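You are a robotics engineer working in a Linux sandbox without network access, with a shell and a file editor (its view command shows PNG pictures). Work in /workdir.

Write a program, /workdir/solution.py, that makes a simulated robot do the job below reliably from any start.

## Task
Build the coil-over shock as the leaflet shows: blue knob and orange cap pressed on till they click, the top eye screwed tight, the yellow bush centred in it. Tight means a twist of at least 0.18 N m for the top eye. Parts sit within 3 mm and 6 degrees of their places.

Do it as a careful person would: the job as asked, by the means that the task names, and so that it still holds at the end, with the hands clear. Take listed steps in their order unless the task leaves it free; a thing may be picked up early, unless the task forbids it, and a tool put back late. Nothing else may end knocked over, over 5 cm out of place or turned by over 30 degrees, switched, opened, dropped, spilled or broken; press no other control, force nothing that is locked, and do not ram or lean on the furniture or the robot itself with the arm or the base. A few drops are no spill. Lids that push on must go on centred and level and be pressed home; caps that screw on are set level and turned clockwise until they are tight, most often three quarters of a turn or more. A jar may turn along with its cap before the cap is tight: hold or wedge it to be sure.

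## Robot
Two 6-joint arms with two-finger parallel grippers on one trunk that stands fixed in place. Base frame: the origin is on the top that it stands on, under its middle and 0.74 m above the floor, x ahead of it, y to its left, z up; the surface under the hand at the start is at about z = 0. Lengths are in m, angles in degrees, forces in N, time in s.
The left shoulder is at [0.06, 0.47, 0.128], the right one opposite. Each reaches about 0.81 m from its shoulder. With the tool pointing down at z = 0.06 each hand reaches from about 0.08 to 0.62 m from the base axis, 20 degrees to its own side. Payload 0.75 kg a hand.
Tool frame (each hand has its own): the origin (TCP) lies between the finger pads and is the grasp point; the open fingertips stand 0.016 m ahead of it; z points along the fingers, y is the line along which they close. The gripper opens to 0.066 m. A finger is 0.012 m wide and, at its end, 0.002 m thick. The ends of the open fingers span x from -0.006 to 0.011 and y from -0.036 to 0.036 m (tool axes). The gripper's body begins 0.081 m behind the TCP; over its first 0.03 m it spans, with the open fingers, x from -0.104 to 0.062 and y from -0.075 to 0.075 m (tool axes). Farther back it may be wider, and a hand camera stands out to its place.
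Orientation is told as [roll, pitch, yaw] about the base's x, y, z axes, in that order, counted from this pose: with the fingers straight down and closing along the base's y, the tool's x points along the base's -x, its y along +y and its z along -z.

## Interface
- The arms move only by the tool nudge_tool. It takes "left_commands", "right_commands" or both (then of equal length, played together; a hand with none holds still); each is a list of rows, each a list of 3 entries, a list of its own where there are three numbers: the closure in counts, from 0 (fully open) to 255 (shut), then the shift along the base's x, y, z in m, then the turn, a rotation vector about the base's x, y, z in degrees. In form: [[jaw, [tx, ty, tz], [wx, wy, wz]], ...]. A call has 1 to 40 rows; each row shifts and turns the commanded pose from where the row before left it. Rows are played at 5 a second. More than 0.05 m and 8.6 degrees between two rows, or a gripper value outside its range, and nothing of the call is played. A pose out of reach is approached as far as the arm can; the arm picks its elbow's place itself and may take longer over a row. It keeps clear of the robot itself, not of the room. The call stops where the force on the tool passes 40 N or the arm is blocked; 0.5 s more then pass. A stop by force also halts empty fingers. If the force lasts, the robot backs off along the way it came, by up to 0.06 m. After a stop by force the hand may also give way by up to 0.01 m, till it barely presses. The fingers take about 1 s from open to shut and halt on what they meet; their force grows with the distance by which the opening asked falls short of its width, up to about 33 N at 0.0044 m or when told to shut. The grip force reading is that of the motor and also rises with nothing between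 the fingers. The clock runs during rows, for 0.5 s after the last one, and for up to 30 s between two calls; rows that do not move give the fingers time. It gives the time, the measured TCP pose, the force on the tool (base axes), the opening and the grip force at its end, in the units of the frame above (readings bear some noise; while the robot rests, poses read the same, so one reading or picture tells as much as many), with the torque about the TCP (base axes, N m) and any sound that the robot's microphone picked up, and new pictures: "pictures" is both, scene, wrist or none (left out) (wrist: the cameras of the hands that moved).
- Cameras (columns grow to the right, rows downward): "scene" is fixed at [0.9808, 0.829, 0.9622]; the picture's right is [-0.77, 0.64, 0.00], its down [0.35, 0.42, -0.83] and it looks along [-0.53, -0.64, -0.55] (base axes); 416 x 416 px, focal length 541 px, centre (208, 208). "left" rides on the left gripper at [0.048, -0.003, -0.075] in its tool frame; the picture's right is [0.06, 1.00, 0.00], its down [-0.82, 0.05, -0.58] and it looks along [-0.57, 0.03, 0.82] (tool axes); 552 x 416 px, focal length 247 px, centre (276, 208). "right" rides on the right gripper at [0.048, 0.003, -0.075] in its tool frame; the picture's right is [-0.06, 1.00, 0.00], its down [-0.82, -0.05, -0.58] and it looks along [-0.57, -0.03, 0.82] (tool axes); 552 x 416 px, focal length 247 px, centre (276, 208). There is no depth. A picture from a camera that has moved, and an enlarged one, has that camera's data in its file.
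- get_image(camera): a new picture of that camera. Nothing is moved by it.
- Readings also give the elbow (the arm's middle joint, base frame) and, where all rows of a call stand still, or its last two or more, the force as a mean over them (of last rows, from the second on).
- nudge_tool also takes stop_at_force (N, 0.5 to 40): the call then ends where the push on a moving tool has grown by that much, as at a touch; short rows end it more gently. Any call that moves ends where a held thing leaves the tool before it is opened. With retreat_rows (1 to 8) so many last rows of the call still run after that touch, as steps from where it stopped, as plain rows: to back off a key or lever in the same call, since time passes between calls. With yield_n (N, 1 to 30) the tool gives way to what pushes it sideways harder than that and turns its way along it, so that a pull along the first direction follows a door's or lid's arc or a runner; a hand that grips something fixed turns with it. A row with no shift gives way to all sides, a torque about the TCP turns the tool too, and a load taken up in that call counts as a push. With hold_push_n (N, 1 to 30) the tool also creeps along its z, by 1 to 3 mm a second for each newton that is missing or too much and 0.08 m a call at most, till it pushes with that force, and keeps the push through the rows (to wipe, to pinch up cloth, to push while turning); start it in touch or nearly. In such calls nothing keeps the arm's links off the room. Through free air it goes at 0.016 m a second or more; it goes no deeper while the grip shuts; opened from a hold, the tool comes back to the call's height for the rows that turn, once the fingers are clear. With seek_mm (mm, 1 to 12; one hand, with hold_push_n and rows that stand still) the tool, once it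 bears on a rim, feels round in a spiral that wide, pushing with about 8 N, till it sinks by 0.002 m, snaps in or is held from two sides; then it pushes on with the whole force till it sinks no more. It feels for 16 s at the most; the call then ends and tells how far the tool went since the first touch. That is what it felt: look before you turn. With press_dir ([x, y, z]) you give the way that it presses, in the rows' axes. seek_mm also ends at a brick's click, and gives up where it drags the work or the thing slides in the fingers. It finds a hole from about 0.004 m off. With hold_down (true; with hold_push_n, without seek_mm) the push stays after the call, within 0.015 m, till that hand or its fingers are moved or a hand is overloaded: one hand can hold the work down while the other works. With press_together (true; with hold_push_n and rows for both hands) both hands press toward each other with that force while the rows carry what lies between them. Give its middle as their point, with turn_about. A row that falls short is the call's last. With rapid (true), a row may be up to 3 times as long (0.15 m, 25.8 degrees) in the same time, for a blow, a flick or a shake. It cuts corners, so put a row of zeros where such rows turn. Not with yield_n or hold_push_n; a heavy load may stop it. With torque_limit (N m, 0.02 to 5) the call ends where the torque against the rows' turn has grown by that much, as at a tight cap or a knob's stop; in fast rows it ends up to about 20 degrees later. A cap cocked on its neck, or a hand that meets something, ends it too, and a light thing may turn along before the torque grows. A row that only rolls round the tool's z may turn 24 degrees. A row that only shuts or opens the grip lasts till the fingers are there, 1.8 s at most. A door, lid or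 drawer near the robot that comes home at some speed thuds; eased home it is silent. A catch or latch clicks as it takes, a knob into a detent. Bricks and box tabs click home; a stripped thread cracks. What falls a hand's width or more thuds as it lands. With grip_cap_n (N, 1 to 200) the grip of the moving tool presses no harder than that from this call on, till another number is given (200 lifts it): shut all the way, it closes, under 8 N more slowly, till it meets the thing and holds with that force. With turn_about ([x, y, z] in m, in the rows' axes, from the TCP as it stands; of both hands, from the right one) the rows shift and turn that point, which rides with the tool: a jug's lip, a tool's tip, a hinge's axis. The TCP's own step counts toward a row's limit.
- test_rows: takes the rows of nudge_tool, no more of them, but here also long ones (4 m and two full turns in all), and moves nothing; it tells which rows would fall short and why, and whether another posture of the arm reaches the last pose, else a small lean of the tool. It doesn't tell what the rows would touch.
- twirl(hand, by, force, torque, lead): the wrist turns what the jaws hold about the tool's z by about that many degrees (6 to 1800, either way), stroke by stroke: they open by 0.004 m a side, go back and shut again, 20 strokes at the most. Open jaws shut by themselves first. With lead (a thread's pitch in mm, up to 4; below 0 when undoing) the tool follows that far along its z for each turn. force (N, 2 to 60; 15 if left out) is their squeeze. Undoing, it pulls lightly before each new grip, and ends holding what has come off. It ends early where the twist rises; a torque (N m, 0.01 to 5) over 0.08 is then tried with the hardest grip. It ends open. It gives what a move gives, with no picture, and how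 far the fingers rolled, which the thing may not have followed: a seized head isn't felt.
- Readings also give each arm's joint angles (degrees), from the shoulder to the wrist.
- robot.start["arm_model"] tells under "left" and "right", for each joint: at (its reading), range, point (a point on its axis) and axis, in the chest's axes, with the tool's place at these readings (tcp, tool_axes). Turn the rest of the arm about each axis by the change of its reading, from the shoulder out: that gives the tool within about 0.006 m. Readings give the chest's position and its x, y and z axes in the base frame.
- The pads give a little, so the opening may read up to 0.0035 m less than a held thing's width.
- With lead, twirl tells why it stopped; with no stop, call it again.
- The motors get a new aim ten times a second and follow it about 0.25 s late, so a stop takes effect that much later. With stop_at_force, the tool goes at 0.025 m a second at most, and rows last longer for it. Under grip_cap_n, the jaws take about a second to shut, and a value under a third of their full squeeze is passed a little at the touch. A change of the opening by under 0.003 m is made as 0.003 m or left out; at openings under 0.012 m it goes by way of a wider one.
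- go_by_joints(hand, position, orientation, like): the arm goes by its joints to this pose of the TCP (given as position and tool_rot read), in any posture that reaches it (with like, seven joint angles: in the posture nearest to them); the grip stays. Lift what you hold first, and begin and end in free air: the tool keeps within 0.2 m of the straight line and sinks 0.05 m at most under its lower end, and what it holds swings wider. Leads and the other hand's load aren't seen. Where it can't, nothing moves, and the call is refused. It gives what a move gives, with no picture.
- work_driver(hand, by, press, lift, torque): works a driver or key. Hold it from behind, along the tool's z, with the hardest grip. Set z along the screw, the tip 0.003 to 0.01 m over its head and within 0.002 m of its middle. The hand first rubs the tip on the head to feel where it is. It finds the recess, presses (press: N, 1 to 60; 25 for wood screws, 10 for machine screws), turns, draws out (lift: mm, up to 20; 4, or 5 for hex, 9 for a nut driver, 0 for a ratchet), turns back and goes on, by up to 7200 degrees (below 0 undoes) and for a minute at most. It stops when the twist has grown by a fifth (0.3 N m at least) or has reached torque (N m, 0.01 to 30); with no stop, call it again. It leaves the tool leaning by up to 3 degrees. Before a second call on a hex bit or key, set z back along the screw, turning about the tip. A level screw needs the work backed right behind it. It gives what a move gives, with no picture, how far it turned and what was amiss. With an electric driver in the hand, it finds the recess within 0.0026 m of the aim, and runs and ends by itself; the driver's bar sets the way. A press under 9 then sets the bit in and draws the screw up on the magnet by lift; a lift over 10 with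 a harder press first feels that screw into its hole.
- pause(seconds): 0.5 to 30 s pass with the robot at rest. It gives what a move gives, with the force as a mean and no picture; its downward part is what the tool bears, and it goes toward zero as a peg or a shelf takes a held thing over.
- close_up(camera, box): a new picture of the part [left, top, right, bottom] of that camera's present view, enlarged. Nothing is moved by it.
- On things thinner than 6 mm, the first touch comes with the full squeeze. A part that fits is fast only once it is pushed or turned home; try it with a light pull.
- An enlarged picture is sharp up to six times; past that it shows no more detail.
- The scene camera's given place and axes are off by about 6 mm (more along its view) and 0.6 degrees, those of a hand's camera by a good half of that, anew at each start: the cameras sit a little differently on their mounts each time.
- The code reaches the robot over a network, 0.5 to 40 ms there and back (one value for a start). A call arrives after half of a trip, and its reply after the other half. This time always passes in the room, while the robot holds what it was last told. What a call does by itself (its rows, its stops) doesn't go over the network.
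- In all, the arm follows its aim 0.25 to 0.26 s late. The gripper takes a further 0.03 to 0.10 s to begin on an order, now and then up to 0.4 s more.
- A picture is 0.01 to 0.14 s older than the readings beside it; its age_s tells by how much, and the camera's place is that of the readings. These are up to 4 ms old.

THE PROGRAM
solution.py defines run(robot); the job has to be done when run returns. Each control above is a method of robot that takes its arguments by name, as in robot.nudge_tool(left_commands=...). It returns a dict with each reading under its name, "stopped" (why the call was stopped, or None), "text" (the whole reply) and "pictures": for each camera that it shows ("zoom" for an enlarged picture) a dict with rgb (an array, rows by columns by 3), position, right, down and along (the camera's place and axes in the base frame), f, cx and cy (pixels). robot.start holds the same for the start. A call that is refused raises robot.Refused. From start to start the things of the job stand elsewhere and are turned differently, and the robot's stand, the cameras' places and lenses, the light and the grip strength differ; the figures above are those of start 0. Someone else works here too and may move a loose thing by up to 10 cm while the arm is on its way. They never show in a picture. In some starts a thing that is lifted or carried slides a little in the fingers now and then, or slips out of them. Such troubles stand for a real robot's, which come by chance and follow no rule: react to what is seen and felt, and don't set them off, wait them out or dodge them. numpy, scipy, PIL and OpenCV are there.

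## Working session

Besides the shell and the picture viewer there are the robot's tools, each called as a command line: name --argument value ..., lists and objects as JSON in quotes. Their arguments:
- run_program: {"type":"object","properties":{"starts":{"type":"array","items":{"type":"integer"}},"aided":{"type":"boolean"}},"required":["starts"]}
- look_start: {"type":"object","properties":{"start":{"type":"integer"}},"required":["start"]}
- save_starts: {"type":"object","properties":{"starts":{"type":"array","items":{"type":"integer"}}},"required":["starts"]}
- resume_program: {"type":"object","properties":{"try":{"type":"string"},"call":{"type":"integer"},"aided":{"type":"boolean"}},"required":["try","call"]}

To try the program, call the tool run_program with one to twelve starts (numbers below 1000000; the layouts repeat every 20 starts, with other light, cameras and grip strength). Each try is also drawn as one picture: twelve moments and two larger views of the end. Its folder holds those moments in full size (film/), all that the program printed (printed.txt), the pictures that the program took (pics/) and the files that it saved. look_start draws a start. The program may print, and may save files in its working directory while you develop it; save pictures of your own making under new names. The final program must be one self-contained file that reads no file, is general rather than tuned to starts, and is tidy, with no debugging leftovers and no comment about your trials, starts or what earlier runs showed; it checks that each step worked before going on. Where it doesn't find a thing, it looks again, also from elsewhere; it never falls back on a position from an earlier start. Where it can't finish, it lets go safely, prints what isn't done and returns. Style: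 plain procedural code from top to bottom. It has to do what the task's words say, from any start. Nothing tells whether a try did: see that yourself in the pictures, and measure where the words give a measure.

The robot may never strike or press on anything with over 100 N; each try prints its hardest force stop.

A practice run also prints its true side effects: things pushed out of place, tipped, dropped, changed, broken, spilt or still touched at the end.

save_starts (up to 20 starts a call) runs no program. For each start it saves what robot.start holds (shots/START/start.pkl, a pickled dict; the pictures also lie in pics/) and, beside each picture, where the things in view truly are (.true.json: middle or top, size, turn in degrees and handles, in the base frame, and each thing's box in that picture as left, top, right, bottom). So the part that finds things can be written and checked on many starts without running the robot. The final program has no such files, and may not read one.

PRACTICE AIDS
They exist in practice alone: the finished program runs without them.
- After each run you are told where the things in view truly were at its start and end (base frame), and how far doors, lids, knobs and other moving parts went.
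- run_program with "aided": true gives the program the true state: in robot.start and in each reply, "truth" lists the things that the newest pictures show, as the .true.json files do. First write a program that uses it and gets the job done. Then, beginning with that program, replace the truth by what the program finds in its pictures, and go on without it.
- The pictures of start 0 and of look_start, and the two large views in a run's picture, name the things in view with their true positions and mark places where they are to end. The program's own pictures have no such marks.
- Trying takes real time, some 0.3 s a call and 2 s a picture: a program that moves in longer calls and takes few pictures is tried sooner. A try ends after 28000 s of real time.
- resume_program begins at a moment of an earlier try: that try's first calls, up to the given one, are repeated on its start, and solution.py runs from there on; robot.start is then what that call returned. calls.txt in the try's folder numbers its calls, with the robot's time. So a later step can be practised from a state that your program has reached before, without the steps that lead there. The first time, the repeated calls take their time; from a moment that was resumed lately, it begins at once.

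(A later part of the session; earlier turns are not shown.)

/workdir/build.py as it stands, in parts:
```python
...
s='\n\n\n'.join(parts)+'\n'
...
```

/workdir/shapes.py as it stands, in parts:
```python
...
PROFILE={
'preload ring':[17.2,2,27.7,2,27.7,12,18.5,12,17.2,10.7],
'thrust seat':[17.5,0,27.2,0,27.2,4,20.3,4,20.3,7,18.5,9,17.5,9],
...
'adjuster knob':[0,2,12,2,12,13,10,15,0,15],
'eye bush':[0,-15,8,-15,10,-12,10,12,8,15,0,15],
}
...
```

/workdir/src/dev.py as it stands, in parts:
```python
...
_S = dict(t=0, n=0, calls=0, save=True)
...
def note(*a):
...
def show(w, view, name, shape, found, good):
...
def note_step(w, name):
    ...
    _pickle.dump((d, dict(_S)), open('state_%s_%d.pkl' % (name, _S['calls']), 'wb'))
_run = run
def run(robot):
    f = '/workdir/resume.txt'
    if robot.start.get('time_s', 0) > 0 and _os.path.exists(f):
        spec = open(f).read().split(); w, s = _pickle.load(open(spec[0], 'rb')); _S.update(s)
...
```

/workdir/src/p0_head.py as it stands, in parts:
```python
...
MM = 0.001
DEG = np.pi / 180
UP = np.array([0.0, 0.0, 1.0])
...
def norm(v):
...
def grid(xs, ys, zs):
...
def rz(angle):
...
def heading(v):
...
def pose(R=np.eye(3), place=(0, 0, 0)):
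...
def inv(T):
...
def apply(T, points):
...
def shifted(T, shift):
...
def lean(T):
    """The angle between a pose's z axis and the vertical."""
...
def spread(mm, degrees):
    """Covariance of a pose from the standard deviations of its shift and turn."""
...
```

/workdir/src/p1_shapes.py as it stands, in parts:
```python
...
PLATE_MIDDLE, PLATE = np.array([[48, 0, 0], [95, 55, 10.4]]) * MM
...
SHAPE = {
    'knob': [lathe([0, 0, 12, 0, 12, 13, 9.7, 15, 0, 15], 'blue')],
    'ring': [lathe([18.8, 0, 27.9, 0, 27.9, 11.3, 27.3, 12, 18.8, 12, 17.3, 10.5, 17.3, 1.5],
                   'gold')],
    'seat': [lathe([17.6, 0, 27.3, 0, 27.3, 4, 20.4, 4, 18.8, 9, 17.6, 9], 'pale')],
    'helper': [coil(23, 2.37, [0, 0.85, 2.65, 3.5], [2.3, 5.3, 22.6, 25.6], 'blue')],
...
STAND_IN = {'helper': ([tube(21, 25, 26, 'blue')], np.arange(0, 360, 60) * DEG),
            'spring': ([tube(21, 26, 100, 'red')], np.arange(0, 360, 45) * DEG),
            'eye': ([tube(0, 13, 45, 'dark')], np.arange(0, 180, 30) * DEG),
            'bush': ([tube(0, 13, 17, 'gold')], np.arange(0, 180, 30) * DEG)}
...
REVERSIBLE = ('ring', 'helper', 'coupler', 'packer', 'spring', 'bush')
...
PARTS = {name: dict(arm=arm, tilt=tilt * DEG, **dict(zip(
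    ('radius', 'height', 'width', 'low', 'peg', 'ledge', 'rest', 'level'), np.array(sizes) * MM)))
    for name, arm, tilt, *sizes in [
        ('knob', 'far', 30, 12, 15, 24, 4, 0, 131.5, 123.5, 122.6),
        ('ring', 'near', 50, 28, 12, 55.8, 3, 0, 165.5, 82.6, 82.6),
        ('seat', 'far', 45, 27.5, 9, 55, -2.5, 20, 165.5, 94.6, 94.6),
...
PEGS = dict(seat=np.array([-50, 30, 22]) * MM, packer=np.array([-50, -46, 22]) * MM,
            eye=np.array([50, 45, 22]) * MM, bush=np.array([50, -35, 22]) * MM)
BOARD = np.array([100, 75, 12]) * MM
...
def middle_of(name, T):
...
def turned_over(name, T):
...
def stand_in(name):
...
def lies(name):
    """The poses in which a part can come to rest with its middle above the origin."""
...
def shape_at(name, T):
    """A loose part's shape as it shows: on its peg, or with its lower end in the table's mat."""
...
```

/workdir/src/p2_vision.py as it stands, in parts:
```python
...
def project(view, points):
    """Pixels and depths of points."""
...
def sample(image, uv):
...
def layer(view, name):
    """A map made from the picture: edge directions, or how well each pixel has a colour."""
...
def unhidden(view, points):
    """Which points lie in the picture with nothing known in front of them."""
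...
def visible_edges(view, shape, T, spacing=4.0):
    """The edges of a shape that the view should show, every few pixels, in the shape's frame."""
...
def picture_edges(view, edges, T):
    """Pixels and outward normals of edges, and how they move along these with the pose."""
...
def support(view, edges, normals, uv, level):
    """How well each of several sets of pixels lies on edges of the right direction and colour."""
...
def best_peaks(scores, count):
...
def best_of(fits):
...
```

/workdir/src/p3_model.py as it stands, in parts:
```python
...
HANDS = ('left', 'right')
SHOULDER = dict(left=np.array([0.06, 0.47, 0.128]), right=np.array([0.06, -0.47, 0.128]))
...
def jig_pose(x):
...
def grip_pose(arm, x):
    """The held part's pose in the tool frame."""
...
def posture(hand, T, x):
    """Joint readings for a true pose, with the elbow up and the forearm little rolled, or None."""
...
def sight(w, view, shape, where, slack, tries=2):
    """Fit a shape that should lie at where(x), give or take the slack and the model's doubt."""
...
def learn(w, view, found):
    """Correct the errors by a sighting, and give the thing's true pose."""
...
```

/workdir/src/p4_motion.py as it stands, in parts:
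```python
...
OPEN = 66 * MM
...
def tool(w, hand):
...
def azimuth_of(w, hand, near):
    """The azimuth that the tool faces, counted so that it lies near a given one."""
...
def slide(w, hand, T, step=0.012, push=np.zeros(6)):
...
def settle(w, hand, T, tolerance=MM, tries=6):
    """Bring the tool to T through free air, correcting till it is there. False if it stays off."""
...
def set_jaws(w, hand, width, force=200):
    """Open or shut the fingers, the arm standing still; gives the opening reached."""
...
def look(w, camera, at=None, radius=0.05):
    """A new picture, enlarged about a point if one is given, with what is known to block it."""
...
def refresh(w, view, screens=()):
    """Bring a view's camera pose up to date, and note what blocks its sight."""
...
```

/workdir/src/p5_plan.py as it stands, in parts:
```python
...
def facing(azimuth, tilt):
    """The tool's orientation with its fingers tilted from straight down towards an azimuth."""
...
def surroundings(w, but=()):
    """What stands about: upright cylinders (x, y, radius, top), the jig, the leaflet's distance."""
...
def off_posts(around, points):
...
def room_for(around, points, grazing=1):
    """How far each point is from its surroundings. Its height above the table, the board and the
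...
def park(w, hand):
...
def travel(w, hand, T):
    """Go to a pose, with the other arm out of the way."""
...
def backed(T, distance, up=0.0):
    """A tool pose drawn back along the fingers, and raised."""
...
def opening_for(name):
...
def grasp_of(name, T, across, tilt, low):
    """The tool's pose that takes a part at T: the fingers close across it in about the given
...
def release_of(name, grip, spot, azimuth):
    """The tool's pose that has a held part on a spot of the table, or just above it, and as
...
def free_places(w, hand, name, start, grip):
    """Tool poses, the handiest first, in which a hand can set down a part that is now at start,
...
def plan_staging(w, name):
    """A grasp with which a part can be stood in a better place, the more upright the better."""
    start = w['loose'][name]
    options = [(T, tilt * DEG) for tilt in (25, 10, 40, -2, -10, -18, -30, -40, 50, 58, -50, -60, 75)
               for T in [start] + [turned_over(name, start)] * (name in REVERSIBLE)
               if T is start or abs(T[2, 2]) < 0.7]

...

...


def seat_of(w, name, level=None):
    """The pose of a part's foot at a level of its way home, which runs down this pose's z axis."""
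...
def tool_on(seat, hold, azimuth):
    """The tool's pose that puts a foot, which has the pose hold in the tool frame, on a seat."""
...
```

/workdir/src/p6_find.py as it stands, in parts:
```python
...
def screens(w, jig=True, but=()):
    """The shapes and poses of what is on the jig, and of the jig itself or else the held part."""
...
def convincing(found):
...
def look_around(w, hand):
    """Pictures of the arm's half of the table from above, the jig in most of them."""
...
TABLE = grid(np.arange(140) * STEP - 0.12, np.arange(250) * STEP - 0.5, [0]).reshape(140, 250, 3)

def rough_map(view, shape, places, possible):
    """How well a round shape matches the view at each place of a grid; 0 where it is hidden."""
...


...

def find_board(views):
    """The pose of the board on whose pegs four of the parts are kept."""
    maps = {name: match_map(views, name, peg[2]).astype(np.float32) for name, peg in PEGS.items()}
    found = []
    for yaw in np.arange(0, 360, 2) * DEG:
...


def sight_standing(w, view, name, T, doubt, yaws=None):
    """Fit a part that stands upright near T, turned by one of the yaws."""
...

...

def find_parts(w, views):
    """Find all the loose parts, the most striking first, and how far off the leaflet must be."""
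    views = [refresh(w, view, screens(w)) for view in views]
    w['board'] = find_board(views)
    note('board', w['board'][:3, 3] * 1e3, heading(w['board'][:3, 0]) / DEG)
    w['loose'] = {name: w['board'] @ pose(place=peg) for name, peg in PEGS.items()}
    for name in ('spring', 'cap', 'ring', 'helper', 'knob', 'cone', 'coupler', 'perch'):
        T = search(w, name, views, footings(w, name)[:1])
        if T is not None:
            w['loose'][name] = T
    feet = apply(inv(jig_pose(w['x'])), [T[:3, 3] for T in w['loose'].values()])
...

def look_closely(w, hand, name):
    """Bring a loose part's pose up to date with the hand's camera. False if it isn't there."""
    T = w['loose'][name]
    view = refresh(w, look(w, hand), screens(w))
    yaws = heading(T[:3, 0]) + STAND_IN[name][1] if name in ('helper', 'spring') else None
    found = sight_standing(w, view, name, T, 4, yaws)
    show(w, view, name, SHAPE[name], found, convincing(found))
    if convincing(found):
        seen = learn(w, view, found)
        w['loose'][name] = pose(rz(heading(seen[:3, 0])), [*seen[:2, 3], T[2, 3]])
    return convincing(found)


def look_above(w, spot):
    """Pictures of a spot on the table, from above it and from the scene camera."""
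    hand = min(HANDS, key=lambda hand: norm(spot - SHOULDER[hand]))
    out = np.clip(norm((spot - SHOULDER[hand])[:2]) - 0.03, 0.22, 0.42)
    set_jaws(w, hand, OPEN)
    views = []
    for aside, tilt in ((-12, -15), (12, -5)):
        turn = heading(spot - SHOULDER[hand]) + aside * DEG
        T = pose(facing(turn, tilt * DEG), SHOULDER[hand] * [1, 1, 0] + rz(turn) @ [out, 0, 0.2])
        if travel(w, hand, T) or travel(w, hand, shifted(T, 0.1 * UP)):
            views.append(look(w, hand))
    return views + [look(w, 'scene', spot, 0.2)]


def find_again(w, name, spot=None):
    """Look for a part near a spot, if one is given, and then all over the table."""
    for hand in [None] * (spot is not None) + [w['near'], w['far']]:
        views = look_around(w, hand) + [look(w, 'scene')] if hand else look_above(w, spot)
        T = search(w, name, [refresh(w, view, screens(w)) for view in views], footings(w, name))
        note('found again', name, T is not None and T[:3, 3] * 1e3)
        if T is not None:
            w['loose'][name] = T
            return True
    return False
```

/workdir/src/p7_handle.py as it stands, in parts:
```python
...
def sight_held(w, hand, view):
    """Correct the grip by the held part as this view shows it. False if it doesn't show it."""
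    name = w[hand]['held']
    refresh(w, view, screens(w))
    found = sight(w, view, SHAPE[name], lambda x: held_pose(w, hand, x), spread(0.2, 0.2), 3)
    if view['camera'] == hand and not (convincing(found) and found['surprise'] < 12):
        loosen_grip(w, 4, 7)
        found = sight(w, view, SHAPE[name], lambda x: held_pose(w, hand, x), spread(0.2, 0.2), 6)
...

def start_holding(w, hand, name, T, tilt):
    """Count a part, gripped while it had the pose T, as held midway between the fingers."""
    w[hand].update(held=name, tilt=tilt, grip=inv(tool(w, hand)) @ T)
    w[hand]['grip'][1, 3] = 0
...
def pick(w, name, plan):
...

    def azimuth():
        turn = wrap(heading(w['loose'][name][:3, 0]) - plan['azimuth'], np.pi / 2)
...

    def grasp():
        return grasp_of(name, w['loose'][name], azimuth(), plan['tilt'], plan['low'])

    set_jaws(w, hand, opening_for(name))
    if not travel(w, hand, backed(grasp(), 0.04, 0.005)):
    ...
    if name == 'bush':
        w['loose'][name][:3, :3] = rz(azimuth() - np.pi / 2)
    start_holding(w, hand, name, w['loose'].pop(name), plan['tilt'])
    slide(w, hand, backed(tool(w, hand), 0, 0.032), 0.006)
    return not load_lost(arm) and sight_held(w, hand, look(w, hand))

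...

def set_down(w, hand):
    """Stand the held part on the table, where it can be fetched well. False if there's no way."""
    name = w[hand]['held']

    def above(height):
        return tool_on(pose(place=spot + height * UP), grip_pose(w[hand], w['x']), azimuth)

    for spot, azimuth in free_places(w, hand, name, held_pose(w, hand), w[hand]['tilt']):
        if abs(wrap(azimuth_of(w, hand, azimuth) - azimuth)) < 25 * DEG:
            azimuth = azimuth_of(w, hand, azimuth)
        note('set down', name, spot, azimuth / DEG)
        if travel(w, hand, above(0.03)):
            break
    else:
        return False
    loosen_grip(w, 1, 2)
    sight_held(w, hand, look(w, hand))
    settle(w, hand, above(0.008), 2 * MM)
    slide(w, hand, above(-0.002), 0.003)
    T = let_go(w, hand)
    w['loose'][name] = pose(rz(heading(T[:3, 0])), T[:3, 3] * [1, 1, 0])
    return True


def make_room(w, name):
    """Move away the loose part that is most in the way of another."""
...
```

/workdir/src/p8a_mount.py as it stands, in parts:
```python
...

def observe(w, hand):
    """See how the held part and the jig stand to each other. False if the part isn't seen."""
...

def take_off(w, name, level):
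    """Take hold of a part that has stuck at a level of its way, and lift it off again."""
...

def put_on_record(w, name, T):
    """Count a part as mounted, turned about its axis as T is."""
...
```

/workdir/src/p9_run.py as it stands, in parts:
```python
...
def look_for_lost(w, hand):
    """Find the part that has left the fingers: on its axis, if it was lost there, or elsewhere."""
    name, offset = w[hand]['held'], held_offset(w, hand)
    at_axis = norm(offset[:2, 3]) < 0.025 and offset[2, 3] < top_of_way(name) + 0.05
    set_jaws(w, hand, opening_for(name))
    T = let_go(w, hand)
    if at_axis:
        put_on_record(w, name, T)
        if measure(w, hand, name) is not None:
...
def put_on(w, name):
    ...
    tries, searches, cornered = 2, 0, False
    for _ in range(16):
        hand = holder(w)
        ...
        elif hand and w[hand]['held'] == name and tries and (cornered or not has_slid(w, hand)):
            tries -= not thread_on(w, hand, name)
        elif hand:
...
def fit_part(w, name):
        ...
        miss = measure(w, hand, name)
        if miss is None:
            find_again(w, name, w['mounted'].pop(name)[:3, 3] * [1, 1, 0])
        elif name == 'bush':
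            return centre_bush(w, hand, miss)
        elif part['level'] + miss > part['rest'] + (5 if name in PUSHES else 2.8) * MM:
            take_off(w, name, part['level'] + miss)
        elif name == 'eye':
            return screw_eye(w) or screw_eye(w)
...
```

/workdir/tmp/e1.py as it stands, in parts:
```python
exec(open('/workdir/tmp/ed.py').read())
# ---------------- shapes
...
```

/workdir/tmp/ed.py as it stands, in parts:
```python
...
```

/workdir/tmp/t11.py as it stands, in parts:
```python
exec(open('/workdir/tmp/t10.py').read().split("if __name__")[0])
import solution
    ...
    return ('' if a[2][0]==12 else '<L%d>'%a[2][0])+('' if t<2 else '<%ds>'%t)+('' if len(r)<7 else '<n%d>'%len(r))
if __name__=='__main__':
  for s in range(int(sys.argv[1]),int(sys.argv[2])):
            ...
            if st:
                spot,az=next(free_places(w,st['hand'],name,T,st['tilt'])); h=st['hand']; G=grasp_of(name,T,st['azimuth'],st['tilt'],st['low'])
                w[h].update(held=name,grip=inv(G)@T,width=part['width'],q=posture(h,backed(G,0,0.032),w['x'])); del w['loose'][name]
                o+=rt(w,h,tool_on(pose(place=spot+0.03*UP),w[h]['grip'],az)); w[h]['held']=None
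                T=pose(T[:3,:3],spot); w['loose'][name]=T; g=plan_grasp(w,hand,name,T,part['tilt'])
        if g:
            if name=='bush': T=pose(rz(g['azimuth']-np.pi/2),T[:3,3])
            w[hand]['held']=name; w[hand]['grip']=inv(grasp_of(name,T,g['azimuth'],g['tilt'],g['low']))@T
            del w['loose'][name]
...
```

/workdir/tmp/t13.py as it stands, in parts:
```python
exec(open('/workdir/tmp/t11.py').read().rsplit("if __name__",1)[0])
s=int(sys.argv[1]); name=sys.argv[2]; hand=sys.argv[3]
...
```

```bash
cd /workdir; cat > tmp/e2.py <<'E'
exec(open('/workdir/tmp/ed.py').read())
cut('p6_find.py','def rough_map(','def find_board','''def rough_maps(view, name, poses, places, possible):
    """How well a part's round stand-in matches the view, in each of the poses and at each place of
    a grid; 0 where it is hidden."""
    shape = stand_in(name)[0]
    scores = np.zeros((len(poses), *places.shape[:2]))
    tops = places + UP * min(PARTS[name]['height'], 0.055)
    seen = possible.copy()
    seen[possible] = unhidden(view, tops[possible])
    near = cv2.dilate(layer(view, shape[0]['colour']), np.ones((21, 21)))
    tinted = seen & (sample(near, project(view, tops)[0]) > 0.4)
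    for i, j in grid(range(0, len(places), 20), range(0, places.shape[1], 20), [0])[:, :2]:
        tile = np.s_[int(i):int(i) + 20, int(j):int(j) + 20]
        feet = places[tile][tinted[tile]]
        for lie, score in zip(poses, scores) if len(feet) else ():
            T = shifted(lie, feet[norm(feet - feet.mean(0)).argmin()])
            edges = visible_edges(dict(view, screens=[]), shape, T)
            if len(edges['points']) > 10:
                uv = project(view, feet[:, None] + apply(lie, edges['points']))[0]
                normals = picture_edges(view, edges, T)[1]
                score[tile][tinted[tile]] = support(view, edges, normals, uv, 'coarse')
    return np.where(seen, scores - 0.2, 0)


def match_maps(views, name, poses, level, possible=np.ones(TABLE.shape[:2], bool)):
    """How well the views show a part on this level, in each pose and at each place of the table."""
    return sum(rough_maps(view, name, poses, TABLE + level * UP, possible) for view in views)


''')
sub('p6_find.py',"""    maps = {name: match_map(views, name, peg[2]).astype(np.float32) for name, peg in PEGS.items()}
""","""    maps = {name: match_maps(views, name, [pose()], peg[2])[0].astype(np.float32)
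            for name, peg in PEGS.items()}
""")
cut('p6_find.py','def sight_standing(','def find_parts','''def footings(w, name, places):
    """The levels on which a part may rest, each with whether that is so at the places."""
    local = apply(inv(w['board']), places)[..., :2]
    on_board = (abs(local) < BOARD[:2]).all(-1)
    on_plate = (abs(apply(inv(jig_pose(w['x'])), places) - PLATE_MIDDLE) < PLATE)[..., :2].all(-1)
    found = [(0, ~on_board & ~on_plate), (BOARD[2], on_board), (PLATE[2], on_plate)]
    if name in PEGS:
        found.append((PEGS[name][2], norm(local - PEGS[name][:2]) < 0.016))
    return found


def is_flat(T):
    return abs(T[2, 2]) == 1


def at_rest(w, name, T):
    """A fitted pose, made exact if the part lies nearly flat on something."""
    if name in REVERSIBLE and T[2, 2] < 0:
        T = turned_over(name, T)
    middle = middle_of(name, T)
    for level, here in footings(w, name, middle):
        flat = pose(rz(heading(T[:3, 1]) - np.pi / 2), [*middle[:2], level])
        flat = flat if T[2, 2] > 0 else turned_over(name, flat)
        if here and abs(T[2, 2]) > np.cos(5 * DEG) and abs(flat[2, 3] - T[2, 3]) < 3 * MM:
            return flat
    return T


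def slack_for(name, T, mm, degrees):
    """How far a loose part may be from T: its middle sideways, and its axis by so many degrees."""
    frame = np.kron(np.diag([1, 0]), np.eye(3)) + np.kron(np.diag([0, 1]), T[:3, :3])
    frame[:3, 3:] = np.cross(np.eye(3), middle_of(name, T) - T[:3, 3]) @ T[:3, :3]
    turns = [0.4 + degrees, 0.4 + degrees * (name != 'bush'), 18 if name in STAND_IN else 0.01]
    return frame @ spread([mm, mm, 0.4 + 0.4 * degrees], turns) @ frame.T


def sight_loose(w, view, name, poses, mm, degrees):
    """The best fit of a loose part near one of the poses, turned any way about its axis."""
    starts = [T @ pose(rz(spin)) for T in poses for spin in stand_in(name)[1]]
    return best_of(sight(w, view, shape_at(name, T), lambda x: T, slack_for(name, T, mm, degrees), 1)
                   for T in starts)


def agreement(w, views, name, poses, degrees):
    """How well the three closest views agree on a part near one of the poses, and on which pose."""
    middle = middle_of(name, poses[0])
    views = sorted((view for view in views if unhidden(view, middle[None])[0]),
                   key=lambda view: norm(view['T'][:3, 3] - middle) / view['f'])[:3]
    fits = [(sight_loose(w, view, name, [T], 4, degrees), view) for T in poses for view in views[:2]]
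    results = [(0, None)]
    for found, first in sorted((f for f in fits if f[0]), key=lambda f: -f[0]['rank'])[:4]:
        ranks = []
        for view in [view for view in views if view is not first] + [first]:
            T = found['T']
            slack = np.linalg.inv(found['info'] + np.linalg.inv(found['cov'])) + spread(1, 0.3)
            other = sight(w, view, shape_at(name, T), lambda x: T, slack, 1)
            ranks.append(other['rank'] if other else 0)
            found = other if convincing(other) else found
        results.append((np.mean(sorted(ranks)[-2:]), at_rest(w, name, found['T'])))
        note('     agree', name, np.array(ranks), middle_of(name, found['T']) * 1e3, lean(found['T']) / DEG)
    return max(results, key=lambda result: result[0])


def search(w, name, views, fallen, astray=()):
    """The score and pose of the best match for a loose part. Unless it may have fallen, it stands
    on the table. It isn't where other parts are, but for those that are astray."""
    poses, around = lies(name) if fallen else [pose()], surroundings(w, [name, *astray])
    peaks = []
    for level, possible in footings(w, name, TABLE)[:4 if fallen else 1]:
        scores = match_maps(views, name, poses, level, possible)
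        for i, j in zip(*best_peaks(scores.max(0), 12)):
            foot, best = TABLE[i, j] + level * UP, np.argsort(-scores[:, i, j])[:4]
            if scores[best[0], i, j] > 0 and off_posts(around, TABLE[i, j:j + 1]) > 4 * MM:
                peaks.append((scores[best[0], i, j], [shifted(poses[k], foot) for k in best]))
    peaks.sort(key=lambda peak: -peak[0])
    results = [(0, None)]
    for rough, near in peaks[:3]:
        if rough > 0.6 * peaks[0][0]:
            score, T = agreement(w, views, name, near, 8 * fallen)
            results.append((score - 0.3 * (1 - rough / peaks[0][0]), T))
            note('  candidate', name, middle_of(name, near[0]) * 1e3, rough, results[-1][0])
    return max(results, key=lambda result: result[0])


''')
sub('p6_find.py',"""        T = search(w, name, views, footings(w, name)[:1])
        if T is not None:
""","""        score, T = search(w, name, views, False)
        note('found', name, score, T is not None and T[:3, 3] * 1e3)
        if score > 0.9:
""")
sub('p6_find.py',"""    w['board'] = find_board(views)
""","""    note_views(w, 'survey', views)
    w['board'] = find_board(views)
""")
cut('p6_find.py','def look_closely(',None,'''def look_closely(w, hand, name):
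    """Bring a loose part's pose up to date with the hand's camera. False if it isn't there."""
    T = w['loose'][name]
    view = refresh(w, look(w, hand), screens(w))
    degrees = 0 if is_flat(T) else 3
    if name in ('helper', 'spring'):
        found = sight_loose(w, view, name, [T], 4, degrees)
    else:
        found = sight(w, view, shape_at(name, T), lambda x: T, slack_for(name, T, 4, degrees), 1)
    show(w, view, name, SHAPE[name], found, convincing(found))
    if convincing(found):
        seen = learn(w, view, found)
        if is_flat(T):
            seen[2, 3] = T[2, 3]
        w['loose'][name] = at_rest(w, name, seen)
    return convincing(found)


def look_above(w, spot, radius):
    """Pictures of all within a radius of a spot, from above it and from the scene camera."""
    hand = min(HANDS, key=lambda hand: norm(spot - SHOULDER[hand]))
    out = np.clip(norm((spot - SHOULDER[hand])[:2]) - 0.03, 0.22, 0.42)
    set_jaws(w, hand, OPEN)
    views = []
    for aside, tilt in ((-14, -15), (14, -5)):
        turn = heading(spot - SHOULDER[hand]) + aside * DEG
        T = pose(facing(turn, tilt * DEG), SHOULDER[hand] * [1, 1, 0] + rz(turn) @ [out, 0, 0.2])
        if travel(w, hand, T) or travel(w, hand, shifted(T, 0.1 * UP)):
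            views.append(look(w, hand, spot, radius))
    park(w, hand)
    return [refresh(w, view, screens(w)) for view in views + [look(w, 'scene', spot, radius)]]


def is_astray(w, name, views):
    """Whether a loose part is missing from its place in views that should show it."""
    T = w['loose'][name]
    fits = [sight_loose(w, view, name, [T], 2, 0) for view in views
            if unhidden(view, middle_of(name, T)[None])[0]]
    return bool(fits) and not any(convincing(found) and found['rank'] > 0.9 for found in fits)


def find_again(w, name, spot=None):
    """Look for a part, however it may lie: near a spot, if one is given, then all over the table.
    What is found is checked from close by. Parts near the spot may have been pushed, too."""
    for hand in [None] * (spot is not None) + [w['near'], w['far']]:
        if hand:
            views = look_around(w, hand) + [look(w, 'scene')]
            views, astray = [refresh(w, view, screens(w)) for view in views], []
        else:
            views = look_above(w, spot, 0.24)
            astray = [other for other, T in w['loose'].items()
                      if norm((T[:3, 3] - spot)[:2]) < 0.15 and is_astray(w, other, views)]
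        note_views(w, 'wide ' + name, views)
        for other in astray:
            score, T = search(w, other, views, True, astray)
            note('astray', other, score, T is not None and middle_of(other, T) * 1e3)
            if score > 1:
                w['loose'][other] = T
        matches = [search(w, name, views, True, astray), search_way(w, name, views)]
        for score, T in sorted(matches, key=lambda match: -match[0]):
            if score > 0.75 and confirm(w, name, T):
                return True
    return False


def search_way(w, name, views):
    """The score and pose of the best match for a part that has stuck on its way home."""
    part = PARTS[name]
    poses = [seat_of(w, name, level) for level in np.arange(part['rest'], part['ledge'] + 0.012, 0.012)]
    return (0, None) if name == 'bush' else agreement(w, views, name, poses[::-1], 15)


def confirm(w, name, T):
    """Look closely at what seems to be a part, and note how it lies. False if it is none."""
    middle = middle_of(name, T)
    views = look_above(w, middle, 0.04 + PARTS[name]['height'] / 2)
    note_views(w, 'close ' + name, views)
    poses = [T] + [shifted(lie, middle - middle_of(name, lie)) for lie in lies(name)]
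    score, T = agreement(w, views, name, poses, 8)
    note('found again', name, score, T is not None and (middle_of(name, T) * 1e3, lean(T) / DEG))
    if score > 0.9:
        w['loose'][name] = T
    return score > 0.9
''')
# ---------------- handling
sub('p7_handle.py',"def start_holding(w, hand, name, T, tilt):","def start_holding(w, hand, name, T):")
sub('p7_handle.py',"held=name, tilt=tilt, grip","held=name, grip")
cut('p7_handle.py',"    def azimuth():","    set_jaws(w, hand, opening_for(name))\n    if not travel",'''    def grasp():
        return grasp_of(name, w['loose'][name], plan['across'], plan['tilt'], plan['low'])

''')
sub('p7_handle.py',"""        w['loose'][name][:3, :3] = rz(azimuth() - np.pi / 2)
    start_holding(w, hand, name, w['loose'].pop(name), plan['tilt'])
    slide(w, hand, backed(tool(w, hand), 0, 0.032), 0.006)
""","""        w['loose'][name][:3, :3] = rz(heading(-grasp()[:3, 1]))
    start_holding(w, hand, name, w['loose'].pop(name))
    if is_threaded(w, name, held_pose(w, hand)):
        azimuth = azimuth_of(w, hand, 0)
        for level in (held_offset(w, hand)[2, 3] + 6 * MM, top_of_way(name)):
            lower(w, hand, level, azimuth, 0.004)
    else:
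        slide(w, hand, backed(tool(w, hand), 0, 0.032), 0.006)
""")
cut('p7_handle.py',"def set_down(","def make_room",'''def set_down(w, hand):
    """Stand the held part on the table, where it can be fetched well. One that can't be turned
    upright is left to tip over the rest of the way. False if there's no way."""
    name = w[hand]['held']
    for T in free_places(w, hand, name, held_pose(w, hand), grip_pose(w[hand], w['x'])):
        spot = middle_of(name, T @ grip_pose(w[hand], w['x'])) * [1, 1, 0]
        note('set down', name, spot, lean(T @ grip_pose(w[hand], w['x'])) / DEG)
        if travel(w, hand, shifted(T, 0.03 * UP)):
            break
    else:
        return False
    loosen_grip(w, 1, 2)
    sight_held(w, hand, look(w, hand))
    T = release_of(name, grip_pose(w[hand], w['x']), spot, heading(T[:3, 1]) - np.pi / 2)
    settle(w, hand, shifted(T, 0.008 * UP), 2 * MM)
    slide(w, hand, shifted(T, -0.002 * UP), 0.003)
    T = let_go(w, hand)
    if lean(T) < 12 * DEG:
        w['loose'][name] = pose(rz(heading(T[:3, 0])), T[:3, 3] * [1, 1, 0])
    else:
        find_again(w, name, spot)
    return True


''')
cut('p8a_mount.py',"def take_off(","def put_on_record","")
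sub('p8a_mount.py',"def observe(",'''def is_threaded(w, name, T):
    """Whether a part at T is around, or close above, what it goes on."""
    offset = apply(inv(seat_of(w, name, 0)), middle_of(name, T))
    return norm(offset[:2]) < 0.02 and 0 < offset[2] - PARTS[name]['level'] < 0.25


def observe(''')
sub('p9_run.py',"""    name, offset = w[hand]['held'], held_offset(w, hand)
    at_axis = norm(offset[:2, 3]) < 0.025 and offset[2, 3] < top_of_way(name) + 0.05
    set_jaws(w, hand, opening_for(name))
    T = let_go(w, hand)
    if at_axis:
""","""    name = w[hand]['held']
    set_jaws(w, hand, opening_for(name))
    T = let_go(w, hand)
    if is_threaded(w, name, T):
""")
sub('p9_run.py',"""        if miss is None:
            find_again(w, name, w['mounted'].pop(name)[:3, 3] * [1, 1, 0])
        elif name == 'bush':
            return centre_bush(w, hand, miss)
        elif part['level'] + miss > part['rest'] + (5 if name in PUSHES else 2.8) * MM:
            take_off(w, name, part['level'] + miss)
""","""        if miss is not None and name == 'bush':
            return centre_bush(w, hand, miss)
        if miss is None or part['level'] + miss > part['rest'] + (5 if name in PUSHES else 2.8) * MM:
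            find_again(w, name, w['mounted'].pop(name)[:3, 3] * [1, 1, 0])
""")
sub('dev.py',"_run = run",'''def note_views(w, name, views):
    d = {k: v for k, v in w.items() if k not in ('robot', 'views')}
    truth = w['robot'].get_image(camera='scene').get('truth') if _S.get('aided') else None
    if _LOG: _pickle.dump((d, [dict(v, layers={}, rgb=v['rgb'].astype(np.uint8)) for v in views], truth), open('views_%04d_%s.pkl' % (_S['calls'], name.replace(' ', '_')), 'wb'))
_run = run''')
sub('dev.py',"    f = '/workdir/resume.txt'\n","    f = '/workdir/resume.txt'; _S['aided'] = 'truth' in robot.start\n")
E
python3 tmp/e2.py; python3 build.py; cat build.py; grep -n "tilt'\]" src/*.py | cut -c1-140
```

```text
2267 lines; long: 
import glob,re,sys
final='final' in sys.argv
parts=[open(f).read().rstrip('\n') for f in sorted(glob.glob('/workdir/src/p*.py'))]
s='\n\n\n'.join(parts)+'\n'
if final: s=re.sub(r'(?m)^\s*?( +)(note|note_\w+|show)\(.*\)\n','',s)
else: s+='\n\n'+open('/workdir/src/dev.py').read()
compile(s,'solution.py','exec')
open('/workdir/solution.py','w').write(s)
print(len(s.split('\n')),'lines; long:',[i+1 for i,l in enumerate(s.split('\n')) if len(l)>100][:20] if final else '')
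import ast,builtins
tree=ast.parse(s); top={n.name for n in tree.body if isinstance(n,ast.FunctionDef)}
glob_=set(top)|{x.id for n in tree.body if not isinstance(n,ast.FunctionDef) for x in ast.walk(n) if isinstance(x,ast.Name) and isinstance(x.ctx,ast.Store)}|{(a.asname or a.name) for n in tree.body if isinstance(n,(ast.Import,ast.ImportFrom)) for a in n.names}|set(dir(builtins))
used={x.id for x in ast.walk(tree) if isinstance(x,ast.Name) and isinstance(x.ctx,ast.Load)}
for f in tree.body:
    if isinstance(f,ast.FunctionDef):
        loc={x.id for x in ast.walk(f) if isinstance(x,ast.Name) and isinstance(x.ctx,ast.Store)}|{a.arg for a in ast.walk(f) if isinstance(a,ast.arg)}|{x.name for x in ast.walk(f) if isinstance(x,(ast.FunctionDef,ast.ExceptHandler)) and x is not f}
        called={x.func.id for x in ast.walk(f) if isinstance(x,ast.Call) and isinstance(x.func,ast.Name)}
        if loc&top&called: print('SHADOW',f.name,loc&top&called)
        und={x.id for x in ast.walk(f) if isinstance(x,ast.Name)}-loc-glob_
        if und: print('UNDEFINED',f.name,und)
if final: print('unused:',(glob_-set(dir(builtins)))-used)
src/p5_plan.py:268:    return plan_grasp(w, w[PARTS[name]['arm']], name, T, PARTS[name]['tilt']) if upright else None
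src/p7_handle.py:68:        return grasp_of(name, w['loose'][name], plan['across'], plan['tilt'], plan['low'])
```

```bash
cd /workdir; cat > tmp/e3.py <<'E'
exec(open('/workdir/tmp/ed.py').read())
sub('p8a_mount.py',"""    offset = apply(inv(seat_of(w, name, 0)), middle_of(name, T))
""","""    if name == 'bush' and 'eye' not in w['mounted']:
        return False
    offset = apply(inv(seat_of(w, name, 0)), middle_of(name, T))
""")
cut('p6_find.py',"    part = PARTS[name]\n    poses = [seat_of","def confirm",'''    if name == 'bush':
        return 0, None
    levels = np.arange(PARTS[name]['ledge'] + 0.006, PARTS[name]['rest'], -0.012)
    return agreement(w, views, name, [seat_of(w, name, level) for level in levels], 15)


''')
s=open('/workdir/tmp/t11.py').read()
s=s.replace("spot,az=next(free_places(w,st['hand'],name,T,st['tilt'])); h=st['hand']; G=grasp_of(name,T,st['azimuth'],st['tilt'],st['low'])","h=st['hand']; R_=next(free_places(w,h,name,T,st['grip'])); G=T@inv(st['grip'])")
s=s.replace("tool_on(pose(place=spot+0.03*UP),w[h]['grip'],az)","shifted(R_,0.03*UP)").replace("T=pose(T[:3,:3],spot); w['loose']","T=pose(rz(heading((R_@st['grip'])[:3,0])),(R_@st['grip'])[:3,3]*[1,1,0]); w['loose']")
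s=s.replace("rz(g['azimuth']-np.pi/2)","rz(heading(-g['across']))").replace("g['azimuth'],g['tilt']","g['across'],g['tilt']")
open('/workdir/tmp/t11.py','w').write(s)
E
python3 tmp/e3.py; python3 build.py; (timeout 560 python3 tmp/t11.py 0 10 > tmp/o1 2>&1 &  timeout 560 python3 tmp/t11.py 10 20 > tmp/o2 2>&1; wait); cat tmp/o1 tmp/o2 | cut -c1-200
```

```text
2270 lines; long: 
0 kno:Sr25 rin:7 sea:7<L15><2s> hel:7 cou:7 cap:9 pac:8 con:7 spr:9 per:7 eye:7 bus:7(other1)
1 kno:8<L15> rin:7 sea:7 hel:8 cou:Sr-2 cap:7 pac:7 con:7 spr:9 per:9 eye:7 bus:7(other1)
2 kno:Sl25<L15><2s> rin:Sl25 sea:7<L15> hel:6 cou:7 cap:8 pac:9 con:7 spr:9 per:7 eye:7 bus:7(other1)
3 kno:9<L15> rin:7 sea:7<L15> hel:Sl25 cou:7 cap:9 pac:8 con:3 spr:10 per:7 eye:7 bus:7(other1)
4 kno:Sr25 rin:7 sea:7 hel:6 cou:7 cap:8 pac:9 con:7 spr:9 per:7 eye:7 bus:7(other1)
5 kno:7<L15> rin:7 sea:7<L15> hel:7<L15><2s> cou:Sr25 cap:8 pac:7 con:7 spr:9 per:9 eye:7 bus:7(other1)
6 kno:7 rin:7<n7> sea:7<L15> hel:7 cou:7 cap:7 pac:9 con:7 spr:8<L15><2s> per:9 eye:7 bus:7(other1)
7 kno:Sl25<L15><2s> rin:7 sea:6 hel:7 cou:7 cap:7 pac:8 con:7 spr:9 per:8 eye:7 bus:7(other1)
8 kno:Sl25<L15> rin:Sl25 sea:7 hel:9 cou:7 cap:7 pac:9 con:7 spr:9 per:9 eye:7 bus:7(other1)
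9 kno:Sr25<L15> rin:7<L15><2s> sea:7 hel:8 cou:9 cap:9 pac:9 con:7 spr:9 per:8 eye:7 bus:7(other1)
10 kno:Sr25 rin:7 sea:7 hel:7 cou:7 cap:9 pac:9 con:7 spr:7 per:10 eye:7 bus:7(other1)
11 kno:Sl25<L15> rin:7 sea:7 hel:9 cou:7 cap:8 pac:7 con:7 spr:10 per:9 eye:8 bus:Sr10(other1)
12 kno:Sl25<L15> rin:7 sea:7<L15> hel:7 cou:Sr-2 cap:7<L15><2s> pac:9 con:7 spr:10 per:9 eye:7 bus:8(other1)
13 kno:Sl25 rin:7<L15> sea:7 hel:6 cou:2<n7> cap:9 pac:8 con:7 spr:9 per:7 eye:7 bus:7(other1)
14 kno:Sr25<L15> rin:9 sea:7 hel:7 cou:7 cap:9 pac:8 con:Sr-10 spr:10 per:7 eye:7 bus:7
15 kno:6<L15><2s> rin:7 sea:7<L15> hel:7 cou:5<L15><2s> cap:7 pac:7 con:7 spr:9 per:9 eye:8 bus:Sr-2(other1)
16 kno:7 rin:7 sea:7<n9> hel:9 cou:9 cap:9 pac:9 con:Sr-10 spr:9 per:8 eye:7 bus:7(other1)
17 kno:7 rin:7 sea:7 hel:7<L15><2s> cou:7 cap:9 pac:8 con:7 spr:7 per:8 eye:7 bus:7(other1)
18 kno:Sl25<L15> rin:7<L15><2s> sea:7<L15> hel:7 cou:Sr25 cap:9 pac:9 con:7 spr:9 per:7 eye:7 bus:7(other1)
19 kno:Sl25<L15> rin:7<L15><3s> sea:7 hel:Sr25<L15> cou:7 cap:8 pac:7 con:7 spr:9 per:9 eye:7 bus:7(other1)
```

```bash
cd /workdir; cat > tmp/t12.py <<'E'
exec(open('/workdir/tmp/t11.py').read().split("if __name__=='__main__'")[0]+"\n") if 0 else None
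src=open('/workdir/tmp/t11.py').read(); exec(src[:src.rindex("if __name__")])
R=np.random.default_rng(int(sys.argv[1]))
for name in ('knob','seat','helper','cap','packer','cone','spring','perch','eye','ring'):
  for kind in ('side','over'):
    L=[T for T in lies(name) if (abs(T[2,2])<0.1 if kind=='side' else T[2,2]<-0.9)]
    if not L or (name,kind) in(('eye','over'),('cone','over')): continue
    out=[]
    for k in range(6):
        s=R.integers(20); w=world(s)
        for n in PARTS:
            if n==name: break
            del w['loose'][n]
        while True:
            p=np.r_[w['x'][44:46],0]+np.r_[R.normal(size=2)*[0.08,0.15],0]
            if room_for(surroundings(w,[name]),p[None]+MM*UP,100)[0]>max(PARTS[name]['radius'],PARTS[name]['height']/2) and p[0]>-0.05: break
        T=pose(rz(R.random()*6.3),p)@L[R.integers(len(L))]; w['loose'][name]=T
        t=time.time(); st=plan_staging(w,name); t=time.time()-t
        if not st: out.append('NONE%s %ds'%((p*100).round()[:2],t)); continue
        T=w['loose'][name]; h=st['hand']; Rl=next(free_places(w,h,name,T,st['grip'])); G=T@inv(st['grip'])
        w[h].update(held=name,grip=st['grip'],width=PARTS[name]['width'],q=posture(h,backed(G,0,0.032),w['x'])); del w['loose'][name]
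        out.append('%d>%d%s %ds'%(st['tilt']/DEG,lean(Rl@st['grip'])/DEG,rt(w,h,shifted(Rl,0.03*UP)),t))
    print(name,kind,' | '.join(out),flush=True)
E
(timeout 560 python3 tmp/t12.py 1 > tmp/o1 2>&1 &  timeout 560 python3 tmp/t12.py 2 > tmp/o2 2>&1; wait); cat tmp/o1 tmp/o2 | cut -c1-200
```

```text
knob side 50>0 4s | 58>0 0s | -29>0<L15><2s> 0s | -29>0 0s | NONE[ 7. -8.] 0s | 58>0 2s
knob over -40>71 0s | -40>71<L15> 0s | 40>90<L15> 1s | -18>96 1s | -29>83 1s | -40>71 0s
seat over -40>66 2s | -40>66 0s | -40>66 2s | -40>66 0s | NONE[ 6. 15.] 4s | -40>66<L15> 2s
helper side 40>0 0s | 50>0<L15> 2s | 40>0<n9> 0s | 40>0 0s | 40>0 0s | -40>0 0s
cap side NONE[8. 9.] 0s | -29>0 0s | -40>0 0s | NONE[25.  2.] 0s | -50>6 0s | -40>0<L180><3s> 0s
cap over -40>71 0s | -40>71 0s | -40>71<L15> 0s | -40>71<L15> 1s | -40>71<L15> 0s | NONE[7. 0.] 3s
packer side -29>0<L25><2s> 0s | -40>0 4s | -59>17 2s | NONE[ 8. -2.] 2s | -29>0 1s | -59>17(NOROUTE) 2s
cone side -29>0 0s | 58>0 0s | -29>0 0s | -40>0 0s | 75>15 0s | -50>6<L15> 2s
spring side -40>0 0s | -40>0 0s | 40>0 0s | 40>0 0s | 50>0<L15><2s> 0s | -40>0 0s
perch over -40>64 0s | -40>64<L15><n12> 0s | -40>64 0s | -40>64 0s | -40>64 0s | -40>64<L15> 0s
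eye side -29>0 1s | 75>5 0s | -40>0 1s | NONE[ 6. -5.] 0s | 58>0<L15> 0s | -29>0 1s
ring side -50>5 0s | 40>0 0s | 40>0 0s | -50>5 1s | 40>0 0s | -59>15 1s
knob side NONE[  9. -14.] 0s | 58>0 0s | 50>0 4s | NONE[8. 6.] 0s | 75>16<L25><3s><n7> 2s | NONE[16.  9.] 0s
knob over NONE[ 23. -20.] 2s | -40>71 1s | -40>71 0s | -40>71 0s | -40>71 1s | -40>71 1s
seat over -40>66 0s | -40>66 1s | -29>76<L15><n7> 2s | -40>66 0s | -40>66 0s | -29>76<L15> 0s
helper side NONE[18. 15.] 1s | 40>0 0s | -40>0 0s | -29>0<L25><2s> 0s | NONE[23. 12.] 1s | 40>0 1s
cap side -29>0 0s | NONE[ 10. -15.] 0s | 58>0<L15> 0s | NONE[21. 13.] 0s | 75>16 1s | -29>0 0s
cap over -40>71<n7> 1s | -40>71 0s | -40>71<L15> 0s | -40>71 0s | -40>71 1s | -40>71<L15><n8> 0s
packer side -40>0 2s | -29>0 0s | -40>0 0s | -29>0<L15> 1s | -29>0 0s | NONE[33. 13.] 1s
cone side NONE[  7. -28.] 0s | -29>0 0s | 75>15<L15> 0s | -29>0<L15> 1s | -59>15<L15> 0s | -40>0<L15> 0s
spring side -40>0<L180> 0s | 40>0 0s | 40>0<L25><3s><n9> 0s | 40>0 0s | 40>0 0s | 50>0<L180><2s><n7> 0s
perch over -40>64 0s | -40>64 0s | -40>64<L15> 0s | 50>74<L15> 1s | -40>64<n7> 0s | -40>64<L15><n7> 0s
eye side NONE[ 2. 10.] 0s | -29>0 0s | -29>0<L15><n8> 1s | -29>0 1s | -29>0 0s | -59>8<n7> 1s
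ring side -40>0 0s | 75>15<n7> 1s | -40>0 0s | -29>0<L15> 0s | 40>0 0s | -40>0 0s
```

```bash
cd /workdir; cat > tmp/e4.py <<'E'
exec(open('/workdir/tmp/ed.py').read())
sub('p5_plan.py',"""    options = [(T, tilt * DEG) for tilt in (25, 10, 40, -2, -10, -18, -30, -40, 50, 58, -50, -60, 75)
               for T""","""    tilts = np.array([25, 10, 40, -2, -10, -18, -30, -40, 50, 58, -50, -60, 75, -75, 90, -90]) * DEG
    options = [(T, tilt) for tilt in tilts
               for T""")
E
python3 tmp/e4.py; python3 build.py
cat > exp.py <<'E'
exec(open('/workdir/tmp/droplib.py').read())
G=put_on.__globals__; KEY={'spring':'main spring','eye':'top eye','ring':'preload ring','bush':'eye bush'}
def truth_of(name):
    tr=[t for t in w['robot'].get_image(camera='scene').get('truth',[]) if KEY.get(name,name) in t.get('name','') and 'board' not in t['name']]
    return (np.array(tr[0]['centre'])*1e3, tr[0]['tilt']) if tr else None
count={}
def fake(w,hand,name):
    count[name]=count.get(name,0)+1
    if count[name]==1:
        if name in ('knob','seat','cap','perch') and R2.random()<0.6:
            set_down(w,hand); w['loose'][name]=turned_over(name,w['loose'][name]); note('FORCED FLIP',name); return True
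        carry_and_drop(w,hand,name,0.1+0.5*R2.random()); return True
    note('RECOVERED',name); set_down(w,hand); w['mounted'][name]=w['loose'][name]; return True
G['thread_on']=fake
_fa=G['find_again']
def fa(w,name,spot=None):
    r=_fa(w,name,spot); T=w['loose'].get(name)
    note('CHECK',name,r and ((middle_of(name,T)*1e3).round(),round(lean(T)/DEG)),'TRUE',truth_of(name)); return r
G['find_again']=fa
for name in list(PARTS)[:-1]:
    note_step(w,name)
    if not put_on(w,name):
        note('FAILED',name,truth_of(name))
        if holder(w): set_down(w,holder(w)) or let_go(w,holder(w))
    w['mounted'].pop(name,None)
    if name in w['loose'] and is_threaded(w,name,w['loose'][name]): break
E
echo /workdir/exp.py > mode.txt; sed -i 's/for _ in range(16):/for _ in range(24):/' src/p9_run.py; python3 build.py
```

```text
2271 lines; long: 
2271 lines; long: 
```

run_program --starts '[1,6,3,17]' --aided true

```text
start 1: the program ran to its end; ended at 2091 s after 1643 calls; force stops 0; side effects: co cap is still touched; picture: runs/038_start1/film.png
truly, at the start (base frame, m): preload ring middle [0.023, 0.236, 0.006], turned -74.0 degrees; thrust seat middle [0.288, -0.255, 0.027], turned -94.0 degrees; helper spring middle [0.103, 0.076, 0.014], turned -70.0 degrees; spring coupler middle [0.036, -0.335, 0.009], turned -103.0 degrees; travel packer middle [0.213, -0.249, 0.025], turned -94.0 degrees; bump cone middle [0.177, 0.298, 0.015], turned -101.0 degrees; main spring middle [0.278, 0.146, 0.051], turned -129.0 degrees; top perch middle [0.161, 0.201, 0.007], turned -119.0 degrees; eye bush middle [0.216, -0.349, 0.032], turned -94.0 degrees; body cap middle [0.131, -0.217, 0.006], turned -110.0 degrees; top eye middle [0.296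, -0.356, 0.046], turned -94.0 degrees; adjuster knob middle [0.022, 0.154, 0.008], turned -61.0 degrees; spring board middle [0.255, -0.302, 0.014], turned -94.0 degrees; leaflet middle [0.484, -0.042, 0.133], turned -85.0 degrees
truly, at the end (base frame, m):

start 6: the program ran to its end; ended at 3504 s after 2373 calls; force stops 2, the hardest at 51 N; side effects: none; picture: runs/038_start6/film.png
truly, at the start (base frame, m): preload ring middle [0.288, -0.312, 0.006], turned 60.0 degrees; thrust seat middle [0.049, 0.158, 0.027], turned 114.0 degrees; helper spring middle [0.056, -0.193, 0.014], turned 50.0 degrees; spring coupler middle [0.276, 0.256, 0.009], turned 67.0 degrees; travel packer middle [0.119, 0.188, 0.025], turned 114.0 degrees; bump cone middle [0.22, -0.41, 0.015], turned 60.0 degrees; main spring middle [0.027, -0.287, 0.051], turned 79.0 degrees; top perch middle [0.142, -0.223, 0.007], turned 104.0 degrees; eye bush middle [0.068, 0.275, 0.032], turned 114.0 degrees; body cap middle [0.25, 0.173, 0.006], turned 96.0 degrees; top eye middle [-0.005, 0.243, 0.046], turned 114.0 degrees; adjuster knob middle [0.262, -0.186, 0.008], turned 123.0 degrees
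truly, at the end (base frame, m):

start 3: the program ran to its end; ended at 2438 s after 1815 calls; force stops 5, the hardest at 48 N; side effects: co bump on the floor; co eye was dropped, not set down; co main was dropped, not set down; co helper was dropped, not set down; co perch was dropped, not set down; picture: runs/038_start3/film.png
truly, at the start (base frame, m): preload ring middle [0.166, 0.216, 0.006], turned -54.0 degrees; thrust seat middle [0.25, -0.12, 0.027], turned -81.0 degrees; helper spring middle [0.275, 0.116, 0.014], turned -81.0 degrees; spring coupler middle [0.003, -0.236, 0.009], turned -123.0 degrees; travel packer middle [0.175, -0.132, 0.025], turned -81.0 degrees; bump cone middle [0.19, 0.418, 0.015], turned -126.0 degrees; main spring middle [0.303, 0.266, 0.051], turned -96.0 degrees; top perch middle [0.164, 0.316, 0.007], turned -104.0 degrees; eye bush middle [0.202, -0.229, 0.032], turned -81.0 degrees; body cap middle [0.028, -0.133, 0.006], turned -94.0 degrees; top eye middle [0.281, -0.216, 0.046], turned -81.0 degrees; adjuster knob middle [0.071, 0.182, 0.008], turned -115.0 degrees; leaflet middle [0.48, 0.054, 0.133], turned -95.0 degrees; spring board middle [0.228, -0.174, 0.014], turned -81.0 degrees
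truly, at the end (base frame, m): preload ring middle [0.178, 0.199, 0.006], turned -77.0 degrees; thrust seat middle [0.27, -0.395, 0.005], turned 157.0 degrees; helper spring middle [0.292, 0.179, 0.014], turned 77.0 degrees; spring coupler middle [0.051, -0.173, 0.009], turned 173.0 degrees; travel packer middle [0.09, -0.128, 0.003], turned 39.0 degrees; main spring middle [0.057, 0.09, 0.051], turned 171.0 degrees; top perch middle [0.298, 0.275, 0.007], turned 161.0 degrees; eye bush middle [0.203, -0.235, 0.032], turned -80.0 degrees; body cap middle [0.011, -0.131, 0.006], turned 125.0 degrees; top eye middle [0.114, -0.195, 0.024], turned 76.0 degrees; adjuster knob middle [0.039, 0.137, 0.008], turned 165.0 degrees; spring board middle [0.227, -0.18, 0.014], turned -80.0 degrees

start 17: the program ran to its end; ended at 2971 s after 2269 calls; force stops 12, the hardest at 60 N; side effects: co cap on the floor; picture: runs/038_start17/film.png
truly, at the start (base frame, m): preload ring middle [0.295, -0.327, 0.006], turned 116.0 degrees; thrust seat middle [0.006, 0.163, 0.027], turned 91.0 degrees; helper spring middle [0.184, -0.213, 0.014], turned 99.0 degrees; spring coupler middle [0.233, 0.247, 0.009], turned 97.0 degrees; travel packer middle [0.082, 0.165, 0.025], turned 91.0 degrees; bump cone middle [0.24, -0.403, 0.015], turned 105.0 degrees; main spring middle [0.017, -0.327, 0.051], turned 65.0 degrees; top perch middle [0.136, -0.329, 0.007], turned 72.0 degrees; eye bush middle [0.069, 0.264, 0.032], turned 91.0 degrees; body cap middle [0.331, 0.056, 0.006], turned 97.0 degrees; top eye middle [-0.011, 0.263, 0.046], turned 91.0 degrees; adjuster knob middle [0.222, -0.117, 0.008], turned 105.0 degrees
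truly, at the end (base frame, m): preload ring middle [0.232, -0.025, 0.006], turned -72.0 degrees; thrust seat middle [0.282, 0.146, 0.005], turned -83.0 degrees; helper spring middle [0.333, -0.236, 0.014], turned -2.0 degrees; spring coupler middle [0.181, 0.118, 0.009], turned 43.0 degrees; travel packer middle [0.332, 0.241, 0.003], turned -113.0 degrees; bump cone middle [0.141, -0.25, 0.015], turned -161.0 degrees; main spring middle [0.029, -0.119, 0.051], turned -66.0 degrees; top perch middle [0.136, -0.329, 0.007], turned 72.0 degrees; eye bush middle [0.214, 0.178, 0.01], turned -150.0 degrees; top eye middle [0.067, 0.144, 0.025], turned 167.0 degrees; adjuster knob middle [0.234, -0.158, 0.008], turned 150.0 degrees; spring board middle [0.036, 0.215, 0.014], turned 92.0 degrees; leaflet middle [-0.169, -0.083, 0.133], turned 90.0 degrees
```

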